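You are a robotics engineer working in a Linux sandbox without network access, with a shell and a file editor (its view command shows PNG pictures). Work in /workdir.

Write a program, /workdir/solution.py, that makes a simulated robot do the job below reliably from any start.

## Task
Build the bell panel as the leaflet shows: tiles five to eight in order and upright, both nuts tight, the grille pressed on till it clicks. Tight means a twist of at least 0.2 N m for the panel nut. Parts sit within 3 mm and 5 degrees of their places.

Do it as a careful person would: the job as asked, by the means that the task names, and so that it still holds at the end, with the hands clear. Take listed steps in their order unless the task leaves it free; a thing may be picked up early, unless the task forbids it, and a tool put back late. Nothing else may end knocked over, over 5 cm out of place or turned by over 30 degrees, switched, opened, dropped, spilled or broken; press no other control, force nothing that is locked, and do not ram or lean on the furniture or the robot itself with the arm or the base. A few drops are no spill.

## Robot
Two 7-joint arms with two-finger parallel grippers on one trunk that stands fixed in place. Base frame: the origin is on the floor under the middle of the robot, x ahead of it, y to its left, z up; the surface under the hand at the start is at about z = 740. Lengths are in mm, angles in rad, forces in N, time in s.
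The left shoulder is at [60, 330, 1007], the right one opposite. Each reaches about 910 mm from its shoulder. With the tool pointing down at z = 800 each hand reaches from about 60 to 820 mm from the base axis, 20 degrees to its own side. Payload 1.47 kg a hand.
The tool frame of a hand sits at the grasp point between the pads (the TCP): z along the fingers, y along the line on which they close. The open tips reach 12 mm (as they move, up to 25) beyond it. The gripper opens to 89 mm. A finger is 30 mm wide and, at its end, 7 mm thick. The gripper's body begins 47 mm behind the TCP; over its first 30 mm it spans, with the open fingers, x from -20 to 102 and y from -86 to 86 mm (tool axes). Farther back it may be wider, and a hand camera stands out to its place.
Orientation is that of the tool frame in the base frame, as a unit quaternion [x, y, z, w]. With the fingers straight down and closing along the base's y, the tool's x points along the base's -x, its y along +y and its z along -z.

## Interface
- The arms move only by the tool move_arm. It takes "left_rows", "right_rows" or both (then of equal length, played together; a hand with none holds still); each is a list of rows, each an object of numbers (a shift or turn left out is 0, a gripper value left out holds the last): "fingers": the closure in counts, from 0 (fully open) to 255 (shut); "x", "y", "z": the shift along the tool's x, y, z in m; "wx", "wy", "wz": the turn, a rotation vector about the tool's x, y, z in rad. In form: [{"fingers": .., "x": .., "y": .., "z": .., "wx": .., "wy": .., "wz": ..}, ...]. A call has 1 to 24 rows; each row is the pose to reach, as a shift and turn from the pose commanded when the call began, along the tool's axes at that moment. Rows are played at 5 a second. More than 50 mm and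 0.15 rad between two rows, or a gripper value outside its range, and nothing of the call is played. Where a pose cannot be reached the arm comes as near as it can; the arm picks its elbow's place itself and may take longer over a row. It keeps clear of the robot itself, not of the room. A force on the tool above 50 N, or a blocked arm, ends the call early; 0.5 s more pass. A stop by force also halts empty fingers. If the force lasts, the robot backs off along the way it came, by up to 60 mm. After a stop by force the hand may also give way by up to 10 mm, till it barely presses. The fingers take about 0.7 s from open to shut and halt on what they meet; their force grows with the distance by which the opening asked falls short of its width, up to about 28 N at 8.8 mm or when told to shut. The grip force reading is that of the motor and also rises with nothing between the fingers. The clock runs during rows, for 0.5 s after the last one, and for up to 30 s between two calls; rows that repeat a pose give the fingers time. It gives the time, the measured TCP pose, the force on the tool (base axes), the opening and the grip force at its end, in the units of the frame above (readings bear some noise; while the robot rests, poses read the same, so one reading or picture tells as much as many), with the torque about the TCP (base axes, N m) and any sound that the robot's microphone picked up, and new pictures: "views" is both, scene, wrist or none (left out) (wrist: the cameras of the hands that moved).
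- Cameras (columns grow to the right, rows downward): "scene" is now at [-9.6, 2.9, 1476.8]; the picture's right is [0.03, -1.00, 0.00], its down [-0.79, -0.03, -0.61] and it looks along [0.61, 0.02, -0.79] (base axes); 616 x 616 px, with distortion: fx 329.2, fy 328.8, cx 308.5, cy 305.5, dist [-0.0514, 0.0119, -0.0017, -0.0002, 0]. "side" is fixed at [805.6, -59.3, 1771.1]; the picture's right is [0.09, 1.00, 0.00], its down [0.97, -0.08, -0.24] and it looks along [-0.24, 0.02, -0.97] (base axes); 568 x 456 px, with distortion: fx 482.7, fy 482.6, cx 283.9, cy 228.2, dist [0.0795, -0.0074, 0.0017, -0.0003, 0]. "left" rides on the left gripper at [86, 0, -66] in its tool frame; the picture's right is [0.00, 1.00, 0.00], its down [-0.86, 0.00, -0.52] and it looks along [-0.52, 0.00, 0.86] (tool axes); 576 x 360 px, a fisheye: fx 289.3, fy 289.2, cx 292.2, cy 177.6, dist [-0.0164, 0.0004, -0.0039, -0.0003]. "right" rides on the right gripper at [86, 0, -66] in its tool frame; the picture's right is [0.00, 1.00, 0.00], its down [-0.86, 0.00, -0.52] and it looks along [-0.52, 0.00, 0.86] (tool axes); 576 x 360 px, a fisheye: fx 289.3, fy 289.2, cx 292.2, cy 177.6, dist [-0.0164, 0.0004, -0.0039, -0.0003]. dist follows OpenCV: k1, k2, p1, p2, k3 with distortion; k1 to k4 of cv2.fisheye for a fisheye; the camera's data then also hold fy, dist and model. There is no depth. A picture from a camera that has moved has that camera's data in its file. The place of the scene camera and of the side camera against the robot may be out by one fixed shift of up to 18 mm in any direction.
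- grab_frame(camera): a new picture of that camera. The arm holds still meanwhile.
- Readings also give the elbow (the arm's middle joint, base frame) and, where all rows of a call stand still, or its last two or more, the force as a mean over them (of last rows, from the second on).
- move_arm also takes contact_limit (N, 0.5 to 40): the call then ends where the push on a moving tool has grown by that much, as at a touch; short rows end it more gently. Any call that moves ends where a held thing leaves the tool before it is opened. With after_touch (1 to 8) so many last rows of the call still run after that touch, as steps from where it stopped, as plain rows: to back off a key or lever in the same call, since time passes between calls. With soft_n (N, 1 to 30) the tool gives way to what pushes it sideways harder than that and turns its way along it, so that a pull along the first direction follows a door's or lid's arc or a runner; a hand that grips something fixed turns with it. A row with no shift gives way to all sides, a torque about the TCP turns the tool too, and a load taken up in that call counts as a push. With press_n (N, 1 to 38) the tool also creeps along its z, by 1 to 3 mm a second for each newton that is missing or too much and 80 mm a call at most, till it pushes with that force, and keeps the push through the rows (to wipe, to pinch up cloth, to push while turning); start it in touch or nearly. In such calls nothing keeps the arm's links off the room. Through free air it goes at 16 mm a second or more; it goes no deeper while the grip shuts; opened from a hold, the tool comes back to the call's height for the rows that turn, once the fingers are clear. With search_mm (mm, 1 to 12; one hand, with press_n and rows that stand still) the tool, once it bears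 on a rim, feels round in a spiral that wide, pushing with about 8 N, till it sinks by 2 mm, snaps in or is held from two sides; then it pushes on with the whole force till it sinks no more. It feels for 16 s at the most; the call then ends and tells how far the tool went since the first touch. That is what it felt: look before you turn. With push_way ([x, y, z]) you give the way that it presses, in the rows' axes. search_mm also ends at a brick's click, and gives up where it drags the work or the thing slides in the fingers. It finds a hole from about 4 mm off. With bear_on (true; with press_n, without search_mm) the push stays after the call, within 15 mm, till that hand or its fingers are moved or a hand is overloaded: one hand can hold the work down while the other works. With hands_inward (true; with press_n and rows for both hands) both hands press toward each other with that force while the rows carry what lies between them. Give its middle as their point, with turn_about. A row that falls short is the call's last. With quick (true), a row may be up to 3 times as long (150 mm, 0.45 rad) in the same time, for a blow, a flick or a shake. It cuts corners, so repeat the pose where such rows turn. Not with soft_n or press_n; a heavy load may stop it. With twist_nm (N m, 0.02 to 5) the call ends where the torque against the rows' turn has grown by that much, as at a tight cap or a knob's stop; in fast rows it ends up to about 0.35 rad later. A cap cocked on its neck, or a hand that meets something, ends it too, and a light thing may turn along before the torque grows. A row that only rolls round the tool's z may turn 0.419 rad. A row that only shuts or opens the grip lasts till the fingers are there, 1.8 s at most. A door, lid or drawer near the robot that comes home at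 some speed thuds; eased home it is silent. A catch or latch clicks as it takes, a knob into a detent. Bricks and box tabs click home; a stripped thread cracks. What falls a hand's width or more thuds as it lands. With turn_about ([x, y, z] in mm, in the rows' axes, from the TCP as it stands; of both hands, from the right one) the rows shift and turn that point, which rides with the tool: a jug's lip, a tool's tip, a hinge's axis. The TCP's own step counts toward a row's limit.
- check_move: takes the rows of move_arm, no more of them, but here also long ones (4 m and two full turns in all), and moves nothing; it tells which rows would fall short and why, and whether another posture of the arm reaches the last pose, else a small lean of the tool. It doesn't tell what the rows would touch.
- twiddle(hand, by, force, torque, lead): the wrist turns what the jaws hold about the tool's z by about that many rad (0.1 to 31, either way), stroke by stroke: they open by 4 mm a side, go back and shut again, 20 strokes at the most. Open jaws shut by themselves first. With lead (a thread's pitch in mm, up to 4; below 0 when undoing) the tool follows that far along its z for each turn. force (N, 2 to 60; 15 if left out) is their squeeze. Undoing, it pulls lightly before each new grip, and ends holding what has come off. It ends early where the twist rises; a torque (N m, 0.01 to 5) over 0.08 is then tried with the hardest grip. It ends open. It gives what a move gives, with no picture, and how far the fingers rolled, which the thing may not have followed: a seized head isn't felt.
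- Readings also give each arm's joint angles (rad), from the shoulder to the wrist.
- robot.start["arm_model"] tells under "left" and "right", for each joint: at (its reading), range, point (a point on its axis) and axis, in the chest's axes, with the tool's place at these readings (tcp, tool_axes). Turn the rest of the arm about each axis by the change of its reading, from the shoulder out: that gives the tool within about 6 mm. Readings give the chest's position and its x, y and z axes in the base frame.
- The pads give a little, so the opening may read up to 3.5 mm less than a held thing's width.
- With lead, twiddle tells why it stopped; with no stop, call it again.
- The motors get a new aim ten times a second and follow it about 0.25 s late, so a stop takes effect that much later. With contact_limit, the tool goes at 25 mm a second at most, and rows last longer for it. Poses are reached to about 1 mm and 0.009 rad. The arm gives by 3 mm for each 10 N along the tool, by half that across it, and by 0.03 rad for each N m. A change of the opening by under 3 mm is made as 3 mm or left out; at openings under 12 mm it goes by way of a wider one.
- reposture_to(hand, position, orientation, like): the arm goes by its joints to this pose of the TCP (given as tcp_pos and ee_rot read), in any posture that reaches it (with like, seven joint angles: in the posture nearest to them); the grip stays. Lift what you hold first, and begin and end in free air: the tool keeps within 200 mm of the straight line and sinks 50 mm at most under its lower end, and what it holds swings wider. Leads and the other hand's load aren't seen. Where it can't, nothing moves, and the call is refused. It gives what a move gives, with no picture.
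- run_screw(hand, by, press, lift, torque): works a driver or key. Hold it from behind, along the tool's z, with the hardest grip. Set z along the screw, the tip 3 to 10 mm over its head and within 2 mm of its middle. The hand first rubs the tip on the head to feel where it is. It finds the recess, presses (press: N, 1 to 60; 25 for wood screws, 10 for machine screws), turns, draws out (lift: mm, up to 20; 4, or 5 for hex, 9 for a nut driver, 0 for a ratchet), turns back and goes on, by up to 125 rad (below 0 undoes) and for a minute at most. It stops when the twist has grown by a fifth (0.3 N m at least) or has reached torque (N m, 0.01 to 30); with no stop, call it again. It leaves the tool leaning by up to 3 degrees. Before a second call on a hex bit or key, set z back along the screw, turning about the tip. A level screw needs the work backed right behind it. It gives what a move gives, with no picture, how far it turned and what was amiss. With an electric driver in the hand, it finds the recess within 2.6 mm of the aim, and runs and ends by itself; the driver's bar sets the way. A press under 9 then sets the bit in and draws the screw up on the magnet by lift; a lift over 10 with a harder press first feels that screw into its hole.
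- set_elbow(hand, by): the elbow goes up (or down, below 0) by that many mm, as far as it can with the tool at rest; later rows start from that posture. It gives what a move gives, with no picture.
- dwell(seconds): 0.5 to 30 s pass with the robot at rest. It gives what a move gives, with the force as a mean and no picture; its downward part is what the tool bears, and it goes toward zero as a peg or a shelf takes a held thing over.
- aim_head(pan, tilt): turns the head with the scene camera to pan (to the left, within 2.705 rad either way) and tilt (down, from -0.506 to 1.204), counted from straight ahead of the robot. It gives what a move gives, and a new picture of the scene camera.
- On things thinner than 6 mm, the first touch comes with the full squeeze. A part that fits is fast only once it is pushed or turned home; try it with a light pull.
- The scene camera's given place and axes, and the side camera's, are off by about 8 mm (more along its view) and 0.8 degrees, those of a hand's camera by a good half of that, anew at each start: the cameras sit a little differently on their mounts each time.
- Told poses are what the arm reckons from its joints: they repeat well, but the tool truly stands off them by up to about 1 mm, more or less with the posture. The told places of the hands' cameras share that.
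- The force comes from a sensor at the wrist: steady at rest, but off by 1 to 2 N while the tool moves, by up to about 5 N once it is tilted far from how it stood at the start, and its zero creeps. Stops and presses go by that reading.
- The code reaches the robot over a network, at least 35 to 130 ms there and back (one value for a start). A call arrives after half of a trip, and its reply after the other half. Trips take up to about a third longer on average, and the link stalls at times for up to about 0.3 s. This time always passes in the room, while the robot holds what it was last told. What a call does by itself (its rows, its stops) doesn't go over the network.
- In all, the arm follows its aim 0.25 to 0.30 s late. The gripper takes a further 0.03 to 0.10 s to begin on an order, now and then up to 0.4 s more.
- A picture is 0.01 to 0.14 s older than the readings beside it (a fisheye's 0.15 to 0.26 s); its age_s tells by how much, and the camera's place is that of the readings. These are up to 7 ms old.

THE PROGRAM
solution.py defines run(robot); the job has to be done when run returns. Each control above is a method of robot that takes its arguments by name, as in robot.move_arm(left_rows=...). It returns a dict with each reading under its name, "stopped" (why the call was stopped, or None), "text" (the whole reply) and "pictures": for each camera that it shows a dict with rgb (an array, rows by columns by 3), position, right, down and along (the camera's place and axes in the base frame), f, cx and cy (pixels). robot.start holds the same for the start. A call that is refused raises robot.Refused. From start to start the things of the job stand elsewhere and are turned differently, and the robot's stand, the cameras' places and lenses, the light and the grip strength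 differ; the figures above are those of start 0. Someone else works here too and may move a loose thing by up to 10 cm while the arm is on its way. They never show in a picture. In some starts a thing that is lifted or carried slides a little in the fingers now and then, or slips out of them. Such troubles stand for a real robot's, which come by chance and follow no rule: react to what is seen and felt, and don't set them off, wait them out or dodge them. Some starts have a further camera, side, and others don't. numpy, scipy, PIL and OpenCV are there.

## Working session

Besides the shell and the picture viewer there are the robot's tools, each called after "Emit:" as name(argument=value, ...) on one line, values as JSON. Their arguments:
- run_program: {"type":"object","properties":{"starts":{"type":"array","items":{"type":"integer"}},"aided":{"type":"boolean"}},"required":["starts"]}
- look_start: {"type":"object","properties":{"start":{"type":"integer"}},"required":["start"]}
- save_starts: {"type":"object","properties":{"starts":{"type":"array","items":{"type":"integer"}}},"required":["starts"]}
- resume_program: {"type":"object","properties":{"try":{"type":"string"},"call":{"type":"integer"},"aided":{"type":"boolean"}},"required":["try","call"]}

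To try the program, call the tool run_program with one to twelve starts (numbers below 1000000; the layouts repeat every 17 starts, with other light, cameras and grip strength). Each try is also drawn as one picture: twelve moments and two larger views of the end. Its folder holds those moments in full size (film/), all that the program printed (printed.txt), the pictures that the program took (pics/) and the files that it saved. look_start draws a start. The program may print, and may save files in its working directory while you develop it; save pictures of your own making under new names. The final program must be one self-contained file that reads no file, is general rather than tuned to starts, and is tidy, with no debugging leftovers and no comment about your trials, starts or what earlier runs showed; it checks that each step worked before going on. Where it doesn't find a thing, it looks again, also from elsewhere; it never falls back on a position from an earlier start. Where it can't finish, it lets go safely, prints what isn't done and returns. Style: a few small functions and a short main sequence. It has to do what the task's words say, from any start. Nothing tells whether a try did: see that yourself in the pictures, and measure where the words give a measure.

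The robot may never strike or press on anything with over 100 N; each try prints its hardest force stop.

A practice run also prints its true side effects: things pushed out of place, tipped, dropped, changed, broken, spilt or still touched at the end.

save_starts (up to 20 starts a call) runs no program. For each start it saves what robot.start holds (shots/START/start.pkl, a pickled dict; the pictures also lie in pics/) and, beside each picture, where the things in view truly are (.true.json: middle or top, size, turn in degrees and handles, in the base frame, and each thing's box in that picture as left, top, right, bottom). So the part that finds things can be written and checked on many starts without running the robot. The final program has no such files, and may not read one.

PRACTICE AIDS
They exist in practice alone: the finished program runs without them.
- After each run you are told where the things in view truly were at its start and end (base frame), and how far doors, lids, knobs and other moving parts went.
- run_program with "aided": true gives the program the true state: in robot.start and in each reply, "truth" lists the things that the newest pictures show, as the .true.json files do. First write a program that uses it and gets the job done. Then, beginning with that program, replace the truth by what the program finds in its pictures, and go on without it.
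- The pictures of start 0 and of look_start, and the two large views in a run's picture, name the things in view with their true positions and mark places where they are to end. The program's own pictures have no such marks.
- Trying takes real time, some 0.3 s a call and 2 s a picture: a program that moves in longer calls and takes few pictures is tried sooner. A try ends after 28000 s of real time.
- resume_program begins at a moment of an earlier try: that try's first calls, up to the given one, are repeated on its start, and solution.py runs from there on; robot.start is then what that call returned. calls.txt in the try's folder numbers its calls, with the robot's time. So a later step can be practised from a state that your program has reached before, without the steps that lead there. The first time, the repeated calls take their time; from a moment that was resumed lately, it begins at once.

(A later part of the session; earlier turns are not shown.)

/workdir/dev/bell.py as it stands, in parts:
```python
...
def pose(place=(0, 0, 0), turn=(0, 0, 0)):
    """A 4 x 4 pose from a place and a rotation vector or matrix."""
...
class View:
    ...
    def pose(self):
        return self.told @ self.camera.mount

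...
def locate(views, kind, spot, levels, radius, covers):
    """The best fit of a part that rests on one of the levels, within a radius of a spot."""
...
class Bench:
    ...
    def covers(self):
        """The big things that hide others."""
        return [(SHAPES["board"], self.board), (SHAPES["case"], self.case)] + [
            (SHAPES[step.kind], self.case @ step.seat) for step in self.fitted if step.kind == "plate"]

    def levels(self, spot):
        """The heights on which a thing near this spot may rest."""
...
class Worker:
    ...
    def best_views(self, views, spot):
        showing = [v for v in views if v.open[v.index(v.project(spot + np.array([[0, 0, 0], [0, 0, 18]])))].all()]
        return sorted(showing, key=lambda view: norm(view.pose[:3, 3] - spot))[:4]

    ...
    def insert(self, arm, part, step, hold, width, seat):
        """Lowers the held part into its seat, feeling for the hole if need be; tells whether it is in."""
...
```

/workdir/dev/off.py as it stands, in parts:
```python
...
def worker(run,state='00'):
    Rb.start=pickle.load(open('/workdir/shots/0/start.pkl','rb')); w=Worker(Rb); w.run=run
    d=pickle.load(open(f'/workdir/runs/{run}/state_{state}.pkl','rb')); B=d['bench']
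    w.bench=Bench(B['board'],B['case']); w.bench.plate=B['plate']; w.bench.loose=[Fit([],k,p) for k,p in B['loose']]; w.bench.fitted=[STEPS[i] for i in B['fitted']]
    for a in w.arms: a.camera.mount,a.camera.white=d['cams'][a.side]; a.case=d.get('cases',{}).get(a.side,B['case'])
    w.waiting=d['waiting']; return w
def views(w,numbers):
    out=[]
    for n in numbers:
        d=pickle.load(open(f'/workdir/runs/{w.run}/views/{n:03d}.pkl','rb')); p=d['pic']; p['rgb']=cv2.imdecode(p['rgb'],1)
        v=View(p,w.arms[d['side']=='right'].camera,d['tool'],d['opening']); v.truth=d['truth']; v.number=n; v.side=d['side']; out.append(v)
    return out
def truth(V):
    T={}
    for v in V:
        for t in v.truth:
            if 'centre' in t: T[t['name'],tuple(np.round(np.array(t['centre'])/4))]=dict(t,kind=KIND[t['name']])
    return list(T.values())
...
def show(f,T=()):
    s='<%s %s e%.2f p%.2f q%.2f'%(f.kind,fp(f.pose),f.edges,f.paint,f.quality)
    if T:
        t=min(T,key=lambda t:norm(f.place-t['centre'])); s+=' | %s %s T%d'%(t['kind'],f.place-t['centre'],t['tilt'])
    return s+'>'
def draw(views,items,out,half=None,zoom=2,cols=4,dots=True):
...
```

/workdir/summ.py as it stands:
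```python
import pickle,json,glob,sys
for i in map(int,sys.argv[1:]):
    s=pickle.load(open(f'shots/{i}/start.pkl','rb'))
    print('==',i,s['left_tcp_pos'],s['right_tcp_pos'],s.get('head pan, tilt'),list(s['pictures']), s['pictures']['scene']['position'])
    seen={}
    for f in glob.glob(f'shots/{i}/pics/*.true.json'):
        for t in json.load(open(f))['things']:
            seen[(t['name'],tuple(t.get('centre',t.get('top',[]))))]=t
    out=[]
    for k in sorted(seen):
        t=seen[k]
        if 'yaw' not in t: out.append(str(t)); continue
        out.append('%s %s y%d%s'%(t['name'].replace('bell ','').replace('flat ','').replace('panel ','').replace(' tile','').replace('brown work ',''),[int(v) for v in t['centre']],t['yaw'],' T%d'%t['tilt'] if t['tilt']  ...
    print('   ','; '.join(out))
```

```bash
cd /workdir && awk '/=== step 11/{f=1} f{print}' runs/015_start34/log.txt | cut -c1-230 | head -90
```

```text
=== step 11 nut at call 349, clock 665, real 751, cpu 38, rss 348
> inspect (step-nut, None)
    .350 t667 move r [578.7   0.  842. ] o88.3 F[-0.1  0.2 -0.3] j7 0.6 j3 -0.0   
    .351 t670 repo r [ 426.9 -250.8  832.3] o88.3 F[-0.3  0.3 -0.1] j7 2.4 j3 -0.1   
    .352 t670 move r [ 427.2 -250.3  832.3] o88.3 F[-0.3  0.2 -0.1] j7 2.4 j3 -0.1   
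    .353 t673 repo r [ 427.6 -251.   832.2] o88.3 F[-0.3  0.3 -0.1] j7 0.8 j3 -0.1   
    .354 t674 move r [ 427.7 -250.9  832.2] o88.3 F[-0.5  0.2 -0.1] j7 0.8 j3 -0.1   
    .355 t676 repo r [ 427.5 -250.6  832.4] o88.3 F[-0.3  0.4  0. ] j7 -0.8 j3 0.0   
    .356 t677 move r [ 427.5 -250.5  832.4] o88.3 F[-0.2  0.4  0. ] j7 -0.8 j3 0.0   
    .357 t680 repo r [ 427.3 -250.7  831.5] o88.3 F[-0.4  0.6  0. ] j7 -2.4 j3 -0.1   
    .358 t680 move r [ 427.3 -250.7  831.5] o88.3 F[-0.2  0.4  0. ] j7 -2.4 j3 -0.1   
  < look_round ([ 427.2 -250.6  758.5], 832) (v100, v101, v102, v103)
< inspect  <nut [ 427.1 -250.3  759.8] T1 y-92 e0.82 p0.81 err [-0.9 -0.3  1.8] true T0 y131>
< plan_fitting (<nut [ 427.1 -250.3  759.8] T1 y-92 e0.82 p0.81 err [-0.9 -0.3  1.8] true T0 y131>, step-nut) (right, [ 0.   0.  26.2] T180 y180, 26, [584.  121.5 786.5] T0 y-90)
> pick (right, <nut [ 427.1 -250.3  759.8] T1 y-92 e0.82 p0.81 err [-0.9 -0.3  1.8] true T0 y131>, [ 0.   0.  26.2] T180 y180, 26)
  .359 t684 move r [ 427.3 -250.7  831.5] o38.4 F[-0.3  0.5  0. ] j7 -2.4 j3 -0.1   
  .360 t686 repo r [ 427.5 -250.5  834.5] o38.4 F[-0.5  0.7  0.1] j7 -1.3 j3 -0.0   
  .361 t689 move r [ 427.2 -250.6  786.4] o38.4 F[-0.4  0.4  0.1] j7 -1.4 j3 -0.0 {'contact_limit': 4}  
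  .362 t691 move r [ 427.2 -250.6  786.5] o25.3 F[-0.2  0.2  0.3] j7 -1.4 j3 -0.0   
  .363 t692 move r [ 427.2 -250.8  843.6] o25.3 F[-0.4  0.2 -0.5] j7 -1.3 j3 -0.0   
< pick  [-0.2  0.  26.6] T180 y180
> insert (right, <nut [ 427.1 -250.3  759.8] T1 y-92 e0.82 p0.81 err [ -0.9  -0.3 -56.2] true T0 y131>, step-nut, [-0.2  0.  26.6] T180 y180, 26, [584.  121.5 786.5] T0 y-90)
  .364 t695 repo r [583.8 121.9 843. ] o25.3 F[-0.2  0.2 -0.4] j7 -0.8 j3 0.0   
    .365 t695 move r [584.  121.7 843.1] o25.3 F[-0.4  0.4 -0.2] j7 -0.8 j3 0.0   
  < aim_at (right, <nut [ 427.1 -250.3  759.8] T1 y-92 e0.82 p0.81 err [-53.9  92.7   1.8] true T0 y-72>, [-0.2  0.  26.6] T180 y180, [584.  121.5 786.5] T0 y-90) ([ 0.1 -0.  26. ] T180 y180, [584.  121.5 786.5] T0 y-90)
  .366 t696 move r [583.9 121.6 835. ] o25.3 F[-0.2  0.3 -0.3] j7 -0.8 j3 0.0 {'contact_limit': 4}  
  .367 t698 move r [583.8 121.4 819.6] o25.3 F[-0.3  0.3  0.2] j7 -0.8 j3 0.0 {'contact_limit': 6} STOP stopped in row 6 (right hand): the force on the tool changed by as much as was asked; the commanded pose now lies on the row's
< insert  True
> tighten (right, 813.07)
  .368 t728 twid r [585.8 120.9 820.7] o0.0 F[-0.4  0.2  0.2] j7 -0.1 j3 0.1 {'by': 31, 'torque': 0.3} STOP the grip shut on nothing ODD {'fingers rolled': 6.981, 'strokes': 3}
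  .369 t731 twid r [585.8 121.  820.8] o0.0 F[-0.4  0.4  0.1] j7 -0.1 j3 0.1 {'by': 31, 'torque': 0.3} STOP the jaws are shut, and hold nothing 
  .370 t733 twid r [585.9 120.9 820.7] o0.0 F[-0.3  0.4  0.1] j7 -0.1 j3 0.1 {'by': 31, 'torque': 0.3} STOP the jaws are shut, and hold nothing 
  .371 t735 twid r [585.9 120.9 820.7] o0.0 F[-0.5  0.3  0.2] j7 -0.1 j3 0.1 {'by': 31, 'torque': 0.3} STOP the jaws are shut, and hold nothing 
  .372 t737 twid r [585.9 120.9 820.7] o0.0 F[-0.4  0.4  0.3] j7 -0.1 j3 0.1 {'by': 31, 'torque': 0.3} STOP the jaws are shut, and hold nothing 
  .373 t739 twid r [585.9 120.9 820.7] o0.0 F[-0.3  0.2  0.2] j7 -0.1 j3 0.1 {'by': 31, 'torque': 0.3} STOP the jaws are shut, and hold nothing 
< tighten  False
.374 t741 move r [585.4 120.5 820.5] o32.8 F[-0.6  0.4  0.1] j7 -0.1 j3 0.1   
.375 t742 move r [584.8 121.2 834.9] o32.8 F[-0.4  0.4  0.1] j7 -0.1 j3 0.1   
.376 t743 move r [584.9 121.1 835. ] o88.8 F[-0.4  0.4  0.1] j7 -0.1 j3 0.1   
.377 t744 move r [585.2 120.5 844.3] o88.8 F[-0.4  0.3  0.3] j7 -0.1 j3 0.1   
> lose (right, <nut [ 427.1 -250.3  759.8] T1 y-92 e0.82 p0.81 err [-53.9  92.7   1.8] true T0 y-72>, [ 1.   1.2 57.8] T179 y140)
  .378 t746 move r [585.1 120.5 844.3] o88.8 F[-0.4  0.3  0.2] j7 -0.1 j3 0.1   
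  .379 t747 move r [585.1 120.5 844.3] o88.8 F[-0.5  0.3  0.1] j7 -0.1 j3 0.1   
< lose  None
> inspect (step-nut, [ 427.1 -250.3  759.8])
    .380 t750 repo r [ 309.5 -330.1 1019.7] o88.8 F[-0.5  0.6  0.3] j7 -2.3 j3 -0.0   
    .381 t751 move l [ 309.6  329.4 1019.7] o88.3 F[ 0.2 -0.2 -0.6] j7 -2.2 j3 -0.0   
    .382 t753 repo l [583.7 120.8 853.5] o88.3 F[ 0.  -0.3 -0.6] j7 -2.3 j3 0.0   
    .383 t754 move l [584.6 121.2 854.5] o88.3 F[ 0.1 -0.1 -0.6] j7 -2.3 j3 0.0   
    .384 t757 repo l [584.4 121.2 854.9] o88.3 F[-0.1 -0.2 -0.6] j7 -0.8 j3 0.0   
    .385 t758 move l [584.6 121.5 854.8] o88.3 F[-0.1 -0.1 -0.4] j7 -0.8 j3 0.0   
    .386 t760 repo l [584.5 120.7 854.7] o88.3 F[ 0.  -0.2 -0.6] j7 0.8 j3 -0.0   
    .387 t761 move l [584.5 120.8 854.8] o88.3 F[ 0.  -0.3 -0.6] j7 0.8 j3 -0.0   
    .388 t763 repo l [584.4 120.8 855. ] o88.3 F[ 0.  -0.2 -0.4] j7 2.4 j3 -0.0   
    .389 t764 move l [584.4 120.9 854.8] o88.3 F[ 0.  -0.2 -0.4] j7 2.3 j3 -0.0   
  < look_round ([584.  121.5 786.5], 854.50) (v105, v106, v107, v108)
    .390 t766 move l [584.4 120.9 854.9] o88.3 F[ 0.  -0.2 -0.4] j7 2.3 j3 -0.0   
    .391 t767 repo l [584.5 121.1 900. ] o88.3 F[ 0.3 -0.2 -0.2] j7 2.3 j3 -0.0   
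    .392 t768 move l [584.  121.3 900. ] o88.3 F[ 0.1 -0.3 -0.4] j7 2.3 j3 -0.0   
    .393 t771 repo l [584.2 121.5 899.7] o88.3 F[ 0.2 -0.2 -0.5] j7 0.8 j3 0.0   
    .394 t772 move l [584.3 121.3 899.8] o88.3 F[ 0.2  0.  -0.5] j7 0.8 j3 0.0   
    .395 t774 repo l [584.1 121.2 899.6] o88.3 F[ 0.2 -0.2 -0.4] j7 -0.8 j3 0.0   
    .396 t775 move l [584.2 121.2 899.6] o88.3 F[ 0.  -0.3 -0.5] j7 -0.8 j3 0.0   
    .397 t777 repo l [584.3 121.4 899.6] o88.3 F[ 0.2 -0.1 -0.5] j7 -2.3 j3 0.1   
    .398 t778 move l [584.4 121.4 899.6] o88.3 F[ 0.1 -0.1 -0.3] j7 -2.3 j3 0.1   
  < look_round ([584.  121.5 786.5], 900) (v109, v110, v111, v112)
  < take_stock (v109) 4 [584.  121.5 786.5] False
    .399 t782 repo l [ 310.4  329.4 1020. ] o88.3 F[ 0.3 -0.2 -0.3] j7 -2.3 j3 -0.0   
    .400 t783 move r [ 309.9 -329.9 1019.9] o88.8 F[-0.7  0.5  0. ] j7 -2.3 j3 -0.0   
    .401 t785 repo r [ 480.6 -343.1  831.2] o88.8 F[-0.2  0.5 -0.1] j7 -2.4 j3 -0.0   
    .402 t785 move r [ 480.6 -342.9  831.9] o88.8 F[-0.5  0.5  0.2] j7 -2.4 j3 -0.0   
    .403 t788 repo r [ 480.6 -342.9  832.1] o88.8 F[-0.7  0.4  0.1] j7 -0.8 j3 -0.1   
    .404 t789 move r [ 480.6 -342.9  832. ] o88.8 F[-0.6  0.4  0.2] j7 -0.8 j3 -0.1   
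    .405 t791 repo r [ 480.7 -343.4  832. ] o88.8 F[-0.6  0.5  0.1] j7 0.8 j3 -0.1   
    .406 t792 move r [ 480.6 -343.4  832. ] o88.8 F[-0.5  0.4  0. ] j7 0.8 j3 -0.1   
    .407 t795 repo r [ 480.7 -343.3  832. ] o88.8 F[-0.3  0.4  0.1] j7 2.3 j3 -0.2   
    .408 t795 move r [ 480.7 -343.   832. ] o88.8 F[-0.3  0.3  0.2] j7 2.3 j3 -0.2   
  < look_round ([ 480.2 -343.2  758.5], 832) (v113, v114, v115, v116)
< inspect  <nut [ 480.2 -342.9  759.6] T1 y83 e0.83 p0.81 err [-0.8  0.1  1.6] true T0 y-72> cpu4
< plan_fitting (<nut [ 480.2 -342.9  759.6] T1 y83 e0.83 p0.81 err [-0.8  0.1  1.6] true T0 y-72>, step-nut) (right, [ 0.   0.  26.2] T180 y30, 26, [584.  121.5 786.5] T0 y75)
> pick (right, <nut [ 480.2 -342.9  759.6] T1 y83 e0.83 p0.81 err [-0.8  0.1  1.6] true T0 y-72>, [ 0.   0.  26.2] T180 y30, 26)
  .409 t798 move r [ 480.7 -343.1  832. ] o39.2 F[-0.5  0.3  0.3] j7 2.3 j3 -0.2   
  .410 t804 repo r [ 480.5 -344.1  834.9] o39.2 F[-0.5  0.5 -0.1] j7 -2.0 j3 -0.0   
  .411 t808 move r [ 480.  -343.9  785.5] o39.2 F[-0.3  0.5  0.3] j7 -2.0 j3 -0.0 {'contact_limit': 4}  
  .412 t809 move r [ 480.1 -343.9  785.6] o25.9 F[-0.2  0.6  0.6] j7 -2.0 j3 -0.0   
  .413 t810 move r [ 480.3 -343.9  842.6] o25.9 F[-0.6  0.5 -0.2] j7 -2.0 j3 -0.0   
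< pick  [-0.2 -0.1 25.9] T180 y30
> insert (right, <nut [ 480.2 -342.9  759.6] T1 y83 e0.83 p0.81 err [ -0.8   0.1 -55.4] true T0 y-72>, step-nut, [-0.2 -0.1 25.9] T180 y30, 26, [584.  121.5 786.5] T0 y75)
  .414 t814 repo r [584.2 120.4 843.1] o25.9 F[-0.5  0.5 -0.5] j7 -1.1 j3 0.0   
    .415 t815 move r [584.4 121.7 842.7] o25.9 F[-0.6  0.4 -0.2] j7 -1.1 j3 0.0   
```

```bash
cd /workdir && for r in 36 39 42; do echo "##### $r"; awk '/=== step 11/{f=1} f{print}' runs/015_start$r/log.txt | grep -E 'twid|tighten|contact_limit.: 6|< pick|< inspect |< seated|=== |< aim_at' | sed -e 's/STOP stopped in row.*/TOUCH/' -e 's/< aim_at.*T0 y-*[0-9]*) (/aim (/' -e "s/{'by': 31, 'torque': 0.3}//" | cut -c1-210 | head -48; done
```

```text
##### 36
=== step 11 nut at call 398, clock 736, real 811, cpu 45, rss 346
< inspect  <nut [ 466.6 -135.7  758.5] T0 y-95 e0.78 p0.78 err [ 0.6 -0.7  0.5] true T0 y-80>
< pick  [ 0.2 -0.1 26.8] T180 y-30
  aim ([ 0.2 -0.1 26.8] T180 y-30, [535.  271.5 786.5] T0 y-90)
  .418 t779 move l [534.7 271.6 819. ] o25.2 F[ 0.1 -0.5  0.9] j7 -2.0 j3 0.0 {'contact_limit': 6} TOUCH
> tighten (left, 813.30)
  .419 t838 twid l [534.2 271.4 815.8] o38.5 F[ 0.3 -0.6  0.3] j7 -2.7 j3 0.4   ODD {'fingers rolled': 16.581, 'strokes': 6}
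  .420 t897 twid l [534.5 272.  812.9] o38.5 F[ 0.2 -0.4  0.2] j7 -2.7 j3 0.4   ODD {'fingers rolled': 15.708, 'strokes': 6}
  .421 t938 twid l [534.4 272.  811.8] o38.7 F[ 0.2 -0.3  0.3] j7 -1.2 j3 0.2  STOP the twist at the wrist rose to the torque asked for ODD {'fingers rolled': 5.428, 'strokes': 5}
< tighten  True
< seated ((v117), step-nut) True
=== step 12 nut at call 426, clock 944, real 1515, cpu 48, rss 346
< inspect  <nut [ 438.6 -197.5  758.5] T0 y6 e0.80 p0.80 err [ 0.6 -0.5  0.5] true T0 y95>
< pick  [-0.  -0.  26.3] T180 y75
  aim ([ 0.1  0.8 25.6] T178 y75, [535.7  27.2 786.5] T0 y-0)
  .445 t980 move r [536.   27.6 818.6] o25.2 F[0.9 0.9 0.5] j7 -0.6 j3 -0.0 {'contact_limit': 6} TOUCH
> tighten (right, 812.80)
  .446 t1044 twid r [535.8  27.8 817.2] o38.5 F[0.9 0.5 0.2] j7 3.0 j3 -0.4   ODD {'fingers rolled': 19.548, 'strokes': 7}
  .447 t1104 twid r [536.5  27.9 815.8] o38.5 F[1.1 1.5 0.4] j7 3.0 j3 -0.4   ODD {'fingers rolled': 15.708, 'strokes': 6}
  .448 t1120 twid r [537.6  29.2 821.3] o0.0 F[0.9 0.8 0.4] j7 0.1 j3 0.2  STOP the grip shut on nothing 
  .449 t1122 twid r [537.6  29.2 821.3] o0.0 F[1.3 0.8 0.1] j7 0.1 j3 0.2  STOP the jaws are shut, and hold nothing 
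  .450 t1124 twid r [537.6  29.2 821.3] o0.0 F[1.1 1.  0.2] j7 0.1 j3 0.2  STOP the jaws are shut, and hold nothing 
  .451 t1126 twid r [537.6  29.2 821.3] o0.0 F[1.2 0.8 0.4] j7 0.1 j3 0.2  STOP the jaws are shut, and hold nothing 
< tighten  False
< inspect  <nut [535.3  27.6 786.5] T0 y5 e0.80 p0.79 err [ 0.3 -0.4 -0.5] true T0 y-129>
< pick  [ 0.  -0.  26.3] T180 y-15
  aim ([ 0.   0.  26.6] T178 y-15, [534.8  27.5 786.5] T0 y-0)
  .477 t1168 move l [534.6  22.4 816.4] o26.0 F[ 0.3 -1.2 -9.4] j7 0.3 j3 0.0 {'contact_limit': 6} TOUCH
> tighten (left, 812.80)
  .478 t1184 twid l [534.2  21.9 824.9] o0.0 F[ 0.3 -0.4  0.4] j7 0.7 j3 -0.0  STOP the grip shut on nothing ODD {'fingers rolled': 0.541, 'strokes': 1}
  .479 t1186 twid l [534.2  21.9 824.9] o0.0 F[ 0.1 -0.7  0.6] j7 0.7 j3 -0.0  STOP the jaws are shut, and hold nothing 
  .480 t1188 twid l [534.3  21.9 824.9] o0.0 F[ 0.2 -0.6  0.5] j7 0.7 j3 -0.0  STOP the jaws are shut, and hold nothing 
  .481 t1191 twid l [534.3  21.9 824.9] o0.0 F[ 0.3 -0.5  0.4] j7 0.7 j3 -0.0  STOP the jaws are shut, and hold nothing 
  .482 t1193 twid l [534.3  21.9 824.9] o0.0 F[ 0.  -0.6  0.3] j7 0.7 j3 -0.0  STOP the jaws are shut, and hold nothing 
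  .483 t1195 twid l [534.3  21.9 824.9] o0.0 F[ 0.3 -0.7  0.3] j7 0.7 j3 -0.0  STOP the jaws are shut, and hold nothing 
< tighten  False
< inspect  <nut [533.5  22.1 786.5] T0 y-2 e0.80 p0.80 err [-0.5  0.1 -0.5] true T0 y-165>
< pick  [-0.1 -0.2 26.7] T180 y-105
  aim ([-0.8 -3.  27.6] T173 y-105, [534.8  27.5 786.5] T0 y-0)
  .516 t1241 move l [533.2  19.2 822.8] o26.0 F[-0.4 -1.  -8.8] j7 -1.1 j3 0.0 {'contact_limit': 6} TOUCH
> tighten (left, 813.20)
  .517 t1256 twid l [533.2  17.9 826.2] o0.0 F[ 0.1 -0.4  0.4] j7 -1.5 j3 0.1  STOP the grip shut on nothing ODD {'fingers rolled': 0.367, 'strokes': 1}
  .518 t1258 twid l [533.2  17.9 826.2] o0.0 F[ 0.1 -0.4  0.4] j7 -1.5 j3 0.1  STOP the jaws are shut, and hold nothing 
  .519 t1260 twid l [533.3  17.9 826.2] o0.0 F[ 0.1 -0.4  0.5] j7 -1.5 j3 0.1  STOP the jaws are shut, and hold nothing 
  .520 t1262 twid l [533.3  17.9 826.2] o0.0 F[ 0.1 -0.2  0.4] j7 -1.5 j3 0.1  STOP the jaws are shut, and hold nothing 
  .521 t1264 twid l [533.3  17.9 826.2] o0.0 F[ 0.  -0.3  0.3] j7 -1.5 j3 0.1  STOP the jaws are shut, and hold nothing 
  .522 t1266 twid l [533.3  17.9 826.2] o0.0 F[ 0.3 -0.4  0.6] j7 -1.5 j3 0.1  STOP the jaws are shut, and hold nothing 
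< tighten  False
##### 39
=== step 11 nut at call 423, clock 779, real 879, cpu 50, rss 347
< inspect  <nut [ 733.3 -121.7  758.5] T0 y-93 e0.79 p0.81 err [0.3 0.3 0.5] true T0 y166>
< pick  [ 2.1 -1.2 23.9] T175 y150
< inspect  <nut [ 520.  -104.8  758.5] T0 y1 e0.75 p0.81 err [-0.   0.2  0.5] true T0 y169>
< pick  [-0.1 -0.2 26.5] T180 y-105
  aim ([-0.1 -0.5 26. ] T179 y-105, [635.3 172.3 786.5] T0 y-0)
  .461 t866 move l [634.9 171.9 818.8] o25.9 F[-0.3  0.4  0. ] j7 -1.5 j3 0.0 {'contact_limit': 6} TOUCH
> tighten (left, 813.00)
  .462 t927 twid l [635.4 173.1 818. ] o38.3 F[0.2 0.2 0.2] j7 -2.9 j3 0.6   ODD {'fingers rolled': 17.279, 'strokes': 7}
  .463 t987 twid l [634.8 172.1 815.8] o38.3 F[0.5 0.5 0.1] j7 -2.8 j3 0.6   ODD {'fingers rolled': 15.708, 'strokes': 6}
  .464 t1021 twid l [634.9 172.8 814.8] o38.3 F[0.  0.1 0.1] j7 -0.9 j3 0.2  STOP the twist at the wrist rose to the torque asked for ODD {'fingers rolled': 4.957, 'strokes': 4}
< tighten  True
< seated ((v121), step-nut) True
=== step 12 nut at call 469, clock 1027, real 1625, cpu 58, rss 347
< inspect  <nut [ 409.9 -287.3  748.9] T33 y-120 e0.73 p0.82 err [ 0.9 -0.3 -0.1] true T30 y-110>
< pick  [-2.   2.9 24. ] T152 y124
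< inspect  <nut [ 579.3 -166.7  758.5] T0 y-4 e0.78 p0.81 err [0.3 0.3 0.5] true T0 y-108>
< pick  [-0.  -0.1 25.6] T180 y-105
  aim ([-0.  -0.1 25.6] T180 y-105, [635.  -71.9 786.5] T0 y-0)
  .506 t1105 move r [634.9 -72.  818.3] o25.9 F[0.6 0.7 0.1] j7 2.3 j3 -0.0 {'contact_limit': 6} TOUCH
> tighten (right, 812.10)
  .507 t1166 twid r [634.5 -72.5 815.5] o38.9 F[ 0.6  0.4 -0.2] j7 2.9 j3 -0.4   ODD {'fingers rolled': 16.581, 'strokes': 6}
  .508 t1226 twid r [634.8 -72.  812.4] o38.9 F[ 0.8  0.5 -0.4] j7 2.9 j3 -0.4   ODD {'fingers rolled': 15.708, 'strokes': 6}
  .509 t1260 twid r [634.5 -70.8 812.7] o39.2 F[ 0.7  0.4 -0.2] j7 1.6 j3 -0.2  STOP the twist at the wrist rose to the torque asked for ODD {'fingers rolled': 5.411, 'strokes': 4}
< tighten  True
< seated ((v131), step-nut) True
=== step 13 grille at call 514, clock 1266, real 2090, cpu 62, rss 347
< inspect  <grille [ 490.1 -217.   758. ] T0 y0 e0.89 p0.91 err [ 0.1 -0.   0. ] true T0 y-61>
< pick  [ 0.2 -0.2 20.5] T180 y135
  aim ([ 0.2 -0.2 20.5] T180 y135, [629.9  49.5 790. ] T0 y0)
  .532 t1298 move r [630.1  49.4 812.3] o55.6 F[0.7 0.5 0.2] j7 -1.8 j3 0.0 {'contact_limit': 6} TOUCH
< seated ((v137), step-grille) True
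=== end at call 547, clock 1321, real 2165, cpu 64, fitted 14
##### 42
=== step 11 nut at call 461, clock 854, real 940, cpu 58, rss 348
< inspect  <nut [ 550.7 -126.5  758.5] T0 y-3 e0.83 p0.80 err [-0.3  1.5  0.5] true T0 y117>
< pick  [-0.  -0.  26.1] T180 y15
  aim ([ 0.9  0.2 25.1] T178 y15, [634.5 172.1 786.5] T0 y-0)
  .481 t898 move l [635.8 172.2 818.6] o25.2 F[0.1 0.1 1.3] j7 0.5 j3 0.0 {'contact_limit': 6} TOUCH
> tighten (left, 812.60)
  .482 t961 twid l [635.3 171.7 816.6] o38.4 F[ 0.2 -0.3  0.4] j7 -2.9 j3 0.7   ODD {'fingers rolled': 19.373, 'strokes': 7}
  .483 t1022 twid l [634.6 172.1 816. ] o38.4 F[-0.1 -0.3  0.2] j7 -2.9 j3 0.7   ODD {'fingers rolled': 15.708, 'strokes': 6}
  .484 t1045 twid l [634.5 172.1 821.1] o0.0 F[ 0.1 -0.4  1.4] j7 -0.4 j3 0.2  STOP the grip shut on nothing ODD {'fingers rolled': 0.349, 'strokes': 1}
  .485 t1047 twid l [634.7 172.1 821.1] o0.0 F[ 0.  -0.4  0.1] j7 -0.4 j3 0.2  STOP the jaws are shut, and hold nothing 
  .486 t1049 twid l [634.7 172.  821.1] o0.0 F[-0.1 -0.4  0.3] j7 -0.4 j3 0.2  STOP the jaws are shut, and hold nothing 
  .487 t1051 twid l [634.7 172.  821.1] o0.0 F[ 0.  -0.5  0.4] j7 -0.4 j3 0.2  STOP the jaws are shut, and hold nothing 
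< tighten  False
< inspect  <nut [634.4 172.  786.5] T0 y5 e0.71 p0.81 err [-0.6  0.  -0.5] true T0 y-116>
< pick  [ 0.1  0.4 26.1] T180 y-105
  aim ([ 0.8  2.9 25.7] T176 y-105, [634.5 172.1 786.5] T0 y-0)
  .514 t1095 move l [637.2 179.5 814.4] o25.2 F[-0.6  1.5 -8.3] j7 -1.6 j3 0.1 {'contact_limit': 6} TOUCH
> tighten (left, 812.60)
  .515 t1114 twid l [636.7 180.7 821.5] o0.0 F[ 0.1 -0.3  0.2] j7 -2.9 j3 0.4  STOP the grip shut on nothing ODD {'fingers rolled': 1.082, 'strokes': 2}
  .516 t1116 twid l [636.7 180.7 821.5] o0.0 F[ 0.1 -0.3  0.3] j7 -2.9 j3 0.4  STOP the jaws are shut, and hold nothing 
  .517 t1118 twid l [636.7 180.7 821.5] o0.0 F[ 0.1 -0.5  0.3] j7 -2.9 j3 0.4  STOP the jaws are shut, and hold nothing 
  .518 t1120 twid l [636.7 180.7 821.5] o0.0 F[ 0.2 -0.4  0.2] j7 -2.9 j3 0.4  STOP the jaws are shut, and hold nothing 
  .519 t1122 twid l [636.7 180.7 821.5] o0.0 F[ 0.2 -0.5  0.2] j7 -2.9 j3 0.4  STOP the jaws are shut, and hold nothing 
  .520 t1124 twid l [636.7 180.7 821.5] o0.0 F[ 0.2 -0.3  0.3] j7 -2.9 j3 0.4  STOP the jaws are shut, and hold nothing 
< tighten  False
< inspect  <nut [636.  177.7 786.5] T0 y-5 e0.77 p0.80 err [-1.  -0.3 -0.5] true T0 y160>
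< pick  None
< inspect  <nut [638.3 180.7 786.5] T0 y-6 e0.76 p0.80 err [-0.7 -0.3 -0.5] true T0 y160>
< pick  [ 0.2  0.3 25.9] T180 y-120
< inspect  <nut [640.2 184.3 786.5] T0 y0 e0.69 p0.80 err [-0.8  0.3 -0.5] true T0 y165>
< pick  [-0.2 -0.4 25.8] T180 y-120
  aim ([ 1.   1.8 25.6] T177 y-120, [634.5 172.1 786.5] T0 y-0)
  .587 t1232 move l [634.6 174.6 814.6] o25.2 F[ 1.2 -0.6 -7.6] j7 -1.9 j3 0.1 {'contact_limit': 6} TOUCH
> tighten (left, 812.30)
  .588 t1250 twid l [635.1 175.2 822.8] o0.0 F[ 0.3 -0.5  0.4] j7 -1.8 j3 0.1  STOP the grip shut on nothing ODD {'fingers rolled': 0.698, 'strokes': 1}
  .589 t1252 twid l [635.1 175.2 822.8] o0.0 F[ 0.2 -0.3  0.5] j7 -1.8 j3 0.1  STOP the jaws are shut, and hold nothing 
  .590 t1254 twid l [635.1 175.2 822.8] o0.0 F[ 0.3 -0.3  0.6] j7 -1.8 j3 0.1  STOP the jaws are shut, and hold nothing 
  .591 t1256 twid l [635.1 175.2 822.8] o0.0 F[ 0.4 -0.3  0.3] j7 -1.8 j3 0.1  STOP the jaws are shut, and hold nothing 
  .592 t1258 twid l [635.1 175.2 822.8] o0.0 F[ 0.4 -0.5  0.3] j7 -1.8 j3 0.1  STOP the jaws are shut, and hold nothing 
  .593 t1260 twid l [635.1 175.2 822.8] o0.0 F[ 0.3 -0.3  0.6] j7 -1.8 j3 0.1  STOP the jaws are shut, and hold nothing 
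< tighten  False
< inspect  <nut [635.4 173.6 786.5] T0 y-5 e0.76 p0.80 err [-0.6 -0.4  0.5] true T0 y113>
< pick  None
< inspect  <nut [637.2 177.8 786.5] T0 y-7 e0.75 p0.80 err [-0.8 -0.2  0.5] true T0 y113>
< pick  None
< inspect  <nut [638.1 179.9 786.5] T0 y-7 e0.77 p0.80 err [ 0.1 -0.1  0.5] true T0 y113>
< pick  [-0.   0.  24.5] T180 y120
< inspect  <nut [ 613.8 -181.4  758.5] T0 y-0 e0.79 p0.79 err [-0.2  1.6  0.5] true T0 y-75> cpu7
```

```bash
cd /workdir && awk '/=== step 11/{f=1} f{print}' runs/015_start42/log.txt | awk '/pick  \[-0.   0.  24.5\]/{g=1} g{print}' | sed -e 's/STOP stopped in row [0-9]* (.* hand): /STOP /' | cut -c1-200 | head -14; echo; sed -n '/=== step 10/,$p' runs/015_start38/log.txt | sed -e 's/STOP stopped in row [0-9]* (.* hand): /STOP /' | grep -v 'move . .*o88\|repo . .*o88' | cut -c1-250 | head -40
```

```text
< pick  [-0.   0.  24.5] T180 y120
> set_down (left, <nut [638.1 179.9 786.5] T0 y-7 e0.77 p0.80 err [ -0.9  -0.1 -29.5] true T7 y113>, step-nut, [-0.   0.  24.5] T180 y120, 26.00, [0.  0.  6.5] T0 y0)
  .649 t1364 repo l [638.1 269.8 840.5] o26.0 F[ 0.8  0.9 -8.6] j7 2.2 j3 -0.0   
  .650 t1366 move l [638.8 271.2 834.8] o26.0 F[ 0.9  2.5 -8.5] j7 2.2 j3 -0.0 {'contact_limit': 3} STOP the force on the tool changed by as much as was asked; the commanded pose now lies on the row's
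  .651 t1367 move l [638.7 269.4 841. ] o26.0 F[-0.6  1.7 -9. ] j7 2.2 j3 -0.0   
  .652 t1368 repo l [639.4 268.4 841.2] o25.2 F[ 0.7  0.4 -8.4] j7 1.7 j3 -0.0   
  .653 t1369 move l [641.2 267.9 842.6] o0.0 F[-0.4 -0.5  0.4] j7 1.7 j3 -0.0 {'contact_limit': 3} STOP the held thing left the tool; the commanded pose is now the measured one ODD {'stopped in row 3 
  .654 t1370 move l [640.9 268.  841.6] o0.0 F[-0.2 -0.6  0.5] j7 1.7 j3 -0.0   
  .655 t1372 repo l [638.5 267.8 835.7] o0.0 F[-0.1 -0.4  0.2] j7 1.2 j3 -0.0   
  > lose (left, <nut [638.1 179.9 786.5] T0 y-7 e0.77 p0.80 err [ -1.9 -94.1   0.5] true T0 y109>, [-0.   0.  24.5] T180 y120)
    .656 t1373 move l [638.8 268.2 835.4] o0.0 F[ 0.2 -0.3  0.2] j7 1.2 j3 -0.0   
    .657 t1374 move l [638.8 268.2 835.4] o0.0 F[-0.1 -0.4  0.1] j7 1.2 j3 -0.0   
  < lose  None
< set_down  None

=== step 10 plate at call 407, clock 786, real 889, cpu 55, rss 346
> inspect (step-plate, None)
  < look_round ([334.5 -49.7 764. ], 860) (v110, v111, v112, v113)
  < find_plate ((v110, v111, v112, v113)) <plate [334.8 -49.7 764. ] T0 y-90 e0.83 p0.78 err [-0.2  0.3 -4. ] true T0 y-90>
< inspect  <plate [334.8 -49.7 764. ] T0 y-90 e0.83 p0.78 err [-0.2  0.3 -4. ] true T0 y-90>
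< plan_fitting (<plate [334.8 -49.7 764. ] T0 y-90 e0.83 p0.78 err [-0.2  0.3 -4. ] true T0 y-90>, step-plate) (right, [ 0.  -6.  25.6] T180 y90, 49, [484.8 -49.6 780. ] T0 y-90)
> pick (right, <plate [334.8 -49.7 764. ] T0 y-90 e0.83 p0.78 err [-0.2  0.3 -4. ] true T0 y-90>, [ 0.  -6.  25.6] T180 y90, 49)
  .417 t805 move r [334.  -49.3 859.8] o61.9 F[-1.  -0.9  0.5] j7 -2.3 j3 -0.1   
  .418 t809 repo r [329.2 -49.7 830.8] o61.9 F[-1.  -1.   0.4] j7 0.8 j3 0.1   
  .419 t812 move r [328.8 -50.5 789.8] o61.9 F[-0.8 -1.   0.5] j7 0.8 j3 0.1 {'contact_limit': 4}  
  .420 t814 move r [328.8 -50.1 789.9] o48.7 F[-1.1 -1.   0.2] j7 0.8 j3 0.1   
  .421 t816 move r [328.8 -49.6 839.9] o48.7 F[-0.9 -1.  -2.2] j7 0.8 j3 0.1   
< pick  [ 0.  -6.  25.8] T180 y90
> insert (right, <plate [334.8 -49.7 764. ] T0 y-90 e0.83 p0.78 err [  0.8   0.3 -54. ] true T0 y-90>, step-plate, [ 0.  -6.  25.8] T180 y90, 49, [484.8 -49.6 780. ] T0 y-90)
  .422 t818 repo r [480.6 -50.2 840.2] o0.0 F[-1.1 -1.   0.5] j7 0.6 j3 0.0  STOP stopped (right hand): the held thing left the tool; the commanded pose is now the measured one ODD {'stopped (right hand)': 'the held thing left the tool; the commanded
< insert  False
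> lose (right, <plate [334.8 -49.7 764. ] T0 y-90 e0.83 p0.78 err [-93.2  -5.7 -18. ] true T27 y-89>, [ 0.  -6.  25.8] T180 y90)
  .423 t819 move r [480.2 -50.  840.2] o0.0 F[-1.2 -1.1  0.2] j7 0.6 j3 0.0   
  .424 t820 move r [480.2 -50.  840.2] o0.0 F[-1.1 -1.2  0.3] j7 0.6 j3 0.0   
< lose  None
> inspect (step-plate, [334.8 -49.7 764. ])
  < look_round ([486.4 -50.2 788. ], 860) (v114, v115, v116, v117)
  < find_plate ((v114, v115, v116, v117)) None cpu26
  < look_round ([486.4 -50.2 788. ], 980) (v118, v119, v120, v121)
  < find_plate ((v118, v119, v120, v121)) None cpu12
  < look_round ([486.4 -50.2 788. ], 860) (v122, v123, v124, v125)
  < find_plate ((v122, v123, v124, v125)) None cpu27
  < look_round ([486.4 -50.2 788. ], 980) (v126, v127, v128, v129)
  < find_plate ((v126, v127, v128, v129)) None cpu12
  < look_round ([486.4 -50.2 788. ], 860) (v130, v131, v132, v133)
  < find_plate ((v130, v131, v132, v133)) None cpu24
=== end at call 470, clock 994, real 1162, cpu 159, fitted 10
```

```bash
cd /workdir && sed -n '/=== step 9/,$p' runs/015_start50/log.txt | sed -e 's/STOP stopped in row [0-9]* (.* hand): /STOP /' | grep -v '^ *\.' | cut -c1-250 | head -40; python3 summ.py 50 | head -30; grep -h -A1 'SLIP\|left the tool' runs/015_start*/log.txt | grep 'left the tool' | cut -c1-140
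```

```text
=== step 9 button at call 354, clock 670, real 734, cpu 46, rss 347
> inspect (step-button, None)
  > search (button, None)
    < look_round ([570.7 319.6 752. ], 950, left) (v100, v101, v102, v103)
    < look_round ([580.4 119.6 752. ], 950, left) (v104, v105, v106, v107)
    < take_stock (v100) 8 [580.6 229.6 752. ] False
    < take_stock (v100) 8 [580.6 229.6 752. ] True <button [677.  105.4 765. ] T0 y-0 e0.57 p0.99 err [ 64.   15.4 -12. ] true T0 y-172>
  < search  None cpu7
  < look_round ([677.  105.4 765. ], 833.00) (v108, v109, v110, v111)
< inspect  <button [674.5 116.8 759.5] T98 y-93 e0.58 p0.59 err [ 61.5  26.8 -17.5] true T0 y-172> cpu8
< plan_fitting (<button [674.5 116.8 759.5] T98 y-93 e0.58 p0.59 err [ 61.5  26.8 -17.5] true T0 y-172>, step-button) None
< plan_shifting (<button [674.5 116.8 759.5] T98 y-93 e0.58 p0.59 err [ 61.5  26.8 -17.5] true T0 y-172>, step-button) None
< plan_shifting (<button [674.5 116.8 759.5] T98 y-93 e0.58 p0.59 err [ 61.5  26.8 -17.5] true T0 y-172>, step-button) None
=== end at call 382, clock 725, real 791, cpu 55, fitted 9
  .645 t1509 move l [540.3  30.9 824. ] o0.0 F[ 0.1 -0.1 -0.1] j7 0.0 j3 0.0 {'contact_limit': 6} STOP stopped in row 6 (left hand): the hel
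  .728 t1680 repo l [536.1  22.2 847.9] o0.0 F[0.6 0.4 0.3] j7 0.3 j3 0.0  STOP stopped (left hand): the held thing left the tool; the comma
  .189 t374 move r [327.  157.4 835.6] o0.0 F[-0.8 -0.8 -0.6] j7 -2.4 j3 0.1  STOP stopped in row 3 (right hand): the held thing left the to
  .303 t582 move l [510.5 222.1 850.8] o0.0 F[-0.1  0.1 -0.1] j7 -2.2 j3 0.0  STOP stopped in row 4 (left hand): the held thing left the too
  .422 t818 repo r [480.6 -50.2 840.2] o0.0 F[-1.1 -1.   0.5] j7 0.6 j3 0.0  STOP stopped (right hand): the held thing left the tool; the co
  .71 t146 repo r [ 666.  -191.5  825. ] o0.0 F[-0.7 -0.9 -1.2] j7 1.0 j3 -0.1  STOP stopped (right hand): the held thing left the tool; the
  .538 t1307 move r [632.4  51.5 823. ] o18.1 F[0.5 0.2 1.2] j7 -1.8 j3 0.1 {'press_n': 28} STOP stopped in row 1 (right hand): the held thi
  .541 t1158 move l [639.8 182.  847.7] o0.0 F[-0.1 -0.3  0.4] j7 0.4 j3 0.0  STOP stopped in row 2 (left hand): the held thing left the too
  .565 t1193 move l [634.9 172.1 842.8] o0.0 F[ 0.1 -0.5  0.4] j7 -1.8 j3 0.0  STOP stopped in row 2 (left hand): the held thing left the to
  .614 t1294 move l [638.9 177.4 850.5] o0.0 F[-0.2 -0.7  0.2] j7 0.4 j3 0.0  STOP stopped in row 2 (left hand): the held thing left the too
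  .631 t1325 move l [639.9 182.  846.8] o0.0 F[ 0.  -0.7  0.3] j7 0.4 j3 -0.0  STOP stopped in row 2 (left hand): the held thing left the to
  .653 t1369 move l [641.2 267.9 842.6] o0.0 F[-0.4 -0.5  0.4] j7 1.7 j3 -0.0 {'contact_limit': 3} STOP stopped in row 3 (left hand): the he
  .172 t323 repo l [548.1 163.9 873.4] o0.0 F[ 0.  -2.6 -1.1] j7 -0.2 j3 0.0  STOP stopped (left hand): the held thing left the tool; the co
  .225 t432 move r [ 668.8 -220.3  850.9] o0.0 F[-0.5 -0.3 -0.4] j7 0.7 j3 -0.0  STOP stopped in row 4 (right hand): the held thing left theTraceback (most recent call last):
  File "/workdir/summ.py", line 3, in <module>
    s=pickle.load(open(f'shots/{i}/start.pkl','rb'))
                  ~~~~^^^^^^^^^^^^^^^^^^^^^^^^^^^^^
FileNotFoundError: [Errno 2] No such file or directory: 'shots/50/start.pkl'
```

```bash
cd /workdir && cat dev/off.py; cat dev/e_survey.py; cat dev/par.sh; cat dev/wrapped.py; sed -n 60,81p runs/015_start50/log.txt | cut -c1-160
```

```text
"""Offline replay helpers."""
import os; os.environ['OMP_NUM_THREADS']=os.environ['OPENBLAS_NUM_THREADS']='1'
import sys,pickle,time,glob; sys.path.insert(0,'/workdir/dev')
import bell as b
from bell import *
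cv2.setNumThreads(1)
np.set_printoptions(precision=1,suppress=True,linewidth=200)
KIND={'door speaker':'speaker','panel lamp':'lamp','flat five tile':'5','flat six tile':'6','flat seven tile':'7','flat eight tile':'8','bell button':'button','panel nut':'nut','speaker grille':'grille','bell face plate':'plate','bell panel case':'case','brown work board':'board'}
class Rb:
    class Refused(Exception): pass
def worker(run,state='00'):
    Rb.start=pickle.load(open('/workdir/shots/0/start.pkl','rb')); w=Worker(Rb); w.run=run
    d=pickle.load(open(f'/workdir/runs/{run}/state_{state}.pkl','rb')); B=d['bench']
    w.bench=Bench(B['board'],B['case']); w.bench.plate=B['plate']; w.bench.loose=[Fit([],k,p) for k,p in B['loose']]; w.bench.fitted=[STEPS[i] for i in B['fitted']]
    for a in w.arms: a.camera.mount,a.camera.white=d['cams'][a.side]; a.case=d.get('cases',{}).get(a.side,B['case'])
    w.waiting=d['waiting']; return w
def views(w,numbers):
    out=[]
    for n in numbers:
        d=pickle.load(open(f'/workdir/runs/{w.run}/views/{n:03d}.pkl','rb')); p=d['pic']; p['rgb']=cv2.imdecode(p['rgb'],1)
        v=View(p,w.arms[d['side']=='right'].camera,d['tool'],d['opening']); v.truth=d['truth']; v.number=n; v.side=d['side']; out.append(v)
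    return out
def truth(V):
    T={}
    for v in V:
        for t in v.truth:
            if 'centre' in t: T[t['name'],tuple(np.round(np.array(t['centre'])/4))]=dict(t,kind=KIND[t['name']])
    return list(T.values())
def fp(f): return '%s T%.0f y%.0f'%(f[:3,3],tilt(f),heading(f))
def show(f,T=()):
    s='<%s %s e%.2f p%.2f q%.2f'%(f.kind,fp(f.pose),f.edges,f.paint,f.quality)
    if T:
        t=min(T,key=lambda t:norm(f.place-t['centre'])); s+=' | %s %s T%d'%(t['kind'],f.place-t['centre'],t['tilt'])
    return s+'>'
def draw(views,items,out,half=None,zoom=2,cols=4,dots=True):
    ims=[]
    for v in views:
        im=cv2.resize(v.picture['rgb'][:,:,::-1],None,fx=zoom,fy=zoom,interpolation=cv2.INTER_CUBIC)
        for k,f in items if dots else []:
            for u in v.edges_of(SHAPES[k],f)[1]: cv2.circle(im,tuple(((u+.5)*zoom-.5).round().astype(int).tolist()),1,(255,0,255),-1)
        if half:
            u=v.project(items[0][1][None,:3,3])[0]*zoom; im=cv2.getRectSubPix(im,(int(2*half*zoom),)*2,tuple(map(float,u)))
        ims.append(im[::-1,::-1])
    while len(ims)%cols: ims.append(ims[0]*0)
    im=np.vstack([np.hstack(ims[i:i+cols]) for i in range(0,len(ims),cols)])
    if out: cv2.imwrite(out,im)
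    return im
import sys; sys.path.insert(0,'/workdir/dev')
from off import *
lo=b.locate; ALL=[]
def lo2(*a):
    r=lo(*a); ALL.append(r); return r
b.locate=lo2
for run in sys.argv[1:]:
    run=run.replace('runs/',''); w=worker(run); V=views(w,range(2,26)); T=[t for t in truth(V) if t['kind'] in PARTS]; t0=time.time(); ALL.clear(); w.bench.loose=[]
    w.take_stock(V,w.bench.board[:3,3],(230,470))
    def ok(f): return [t for t in T if t['kind']==f.kind and norm(f.place-t['centre'])<10]
    def near(f):
        t=min(T,key=lambda t:norm(f.place-t['centre'])); return t['kind'] if norm(f.place-t['centre'])<25 else str((f.place-w.bench.board[:3,3])[:2].astype(int))
    miss=[(t['kind'],t['centre'],t['tilt']) for t in T if not any(t in ok(f) for f in w.bench.loose)]
    print(run,len(w.bench.loose),'%.0fs'%(time.time()-t0),'MISS %s'%miss if miss else '','| weak',*['%s(T%d/%d):%.2f,%.2f'%(f.kind,tilt(f.pose),ok(f)[0]['tilt'],f.edges,f.paint) for f in ALL if ok(f) and (f.quality<0.63 or abs(tilt(f.pose)-ok(f)[0]['tilt'])>8)],'| false',*['%s%s@%s:%.2f,%.2f'%('TAKEN ' if f in w.bench.loose else '',f.kind,near(f),f.edges,f.paint) for f in ALL if not ok(f) and f.quality>0.38],flush=True)
# usage: par.sh script runs...
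s=$1; shift; A=(); B=(); i=0; for r in "$@"; do if ((i++%2)); then B+=($r); else A+=($r); fi; done
python3 $s ${A[@]} > /tmp/a.txt 2>&1 & python3 $s ${B[@]} > /tmp/b.txt 2>&1; wait; cat /tmp/a.txt /tmp/b.txt
instrument('inspect search pick set_down insert tighten press_home lose recheck','look_round plan_fitting plan_shifting aim_at seated find_plate')
_ts=b.Worker.take_stock
def _ts2(s,views,middle,half,on_panel=False):
    old=list(s.bench.loose); _ts(s,views,middle,half,on_panel); pr('  '*S.depth+'< take_stock',show(views[:1]),len(views),middle,on_panel,*[show(p) for p in s.bench.loose if p not in old and S.depth])
b.Worker.take_stock=_ts2
  .55 t96 repo r [634.4  -1.1 860.5] o88.9 F[-0.3 -0.1 -0.5] j7 2.4 j3 -0.0   
  .56 t96 move r [634.5  -1.1 860.3] o88.9 F[-0.3 -0.2 -0.5] j7 2.4 j3 -0.0   
< look_round ([634.1  -0.9 776. ], 860, right) (v22, v23, v24, v25)
< find_plate ((v2, v3, v4, v5, v6, v7 ..24)) <plate [484.3  -0.3 764. ] T0 y-90 e0.70 p0.85 err [-0.7 -0.3 -4. ] true T0 y-90>
< take_stock (v2) 24 [580.3  -0.4 752. ] False
case [635.3  -0.4 776. ] T0 y-90 err [ 0.3 -0.4  2. ] true T0 y-90 board [580.3  -0.4 752. ] T0 y-0 plate [484.3  -0.3 764. ] T0 y-90
left [-3.   0.3 10.6] [-4.  -7.7  6.4] [211.7 202.  186. ]
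right [ 3.5  1.2 -7.9] [-10.9   0.1  -1.7] [200.  192.  176.7]
   <lamp [ 654.1 -254.4  763.5] T0 y164 e0.69 p0.93 err [ 0.1 -0.4  0.5] true T0 y163>
   <5 [620.9 330.3 763.5] T0 y-114 e0.85 p0.75 err [-0.1 -0.7  0.5] true T0 y-113>
   <6 [497.5 302.6 763.5] T0 y-68 e0.73 p0.79 err [-0.5 -0.4  0.5] true T0 y-67>
   <7 [452.6 237.8 763.5] T0 y104 e0.82 p0.91 err [-0.4 -0.2  0.5] true T0 y104>
   <8 [532.6 169.6 763.5] T0 y-56 e0.82 p0.97 err [-0.4 -0.4  0.5] true T0 y-55>
   <grille [ 743.4 -293.7  755.5] T25 y89 e0.83 p0.97 err [ 0.4 -0.7 -1.5] true T25 y-172>
   <speaker [ 498.7 -290.3  763. ] T0 y-4 e0.77 p0.79 err [-0.3 -0.3  0. ] true T0 y177>
   <button [447.3 173.5 765. ] T0 y2 e0.73 p0.80 err [-0.7 -0.5  0. ] true T0 y-13>
   <button [603.9 269.2 765. ] T0 y1 e0.81 p0.97 err [-0.1 -0.8  0. ] true T0 y-165>
   <button [708.1 143.3 765. ] T0 y-6 e0.72 p0.75 err [ 0.1 -0.7  0. ] true T0 y-176>
   <nut [ 446.2 -221.1  758.5] T0 y57 e0.87 p0.81 err [ 0.2 -0.1  0.5] true T0 y-26>
   <nut [ 573.6 -198.4  758.5] T0 y-2 e0.75 p0.82 err [-0.4 -0.4  0.5] true T0 y-25>
=== step 0 speaker at call 56, clock 96, real 139, cpu 22, rss 347
> inspect (step-speaker, None)
```

```bash
cd /workdir && cat > /tmp/a.py <<'E'
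import sys; sys.path.insert(0,'/workdir/dev')
from off import *
w=worker('015_start50'); V=views(w,range(2,26)); T=truth(V)
t=[t for t in T if t['kind']=='button' and t['centre'][0]<420][0]; print(t['centre'],t['tilt'])
spot=np.array(t['centre'],float)
near=w.best_views(V,spot); print([v.number for v in near])
draw(V[:8],[('button',pose(spot))],'/workdir/pics/a.png',half=30,zoom=4,dots=False)
f=locate(near,'button',spot,w.bench.levels(spot),16,w.bench.covers()); print(show(f,T))
E
python3 /tmp/a.py
```

```text
[410.0, 336.0, 753.0] 0
[2, 4, 3, 9]
<button [409.8 336.1 753. ] T0 y-3 e0.75 p0.43 q0.46 | button [-0.2  0.1  0. ] T0>
```

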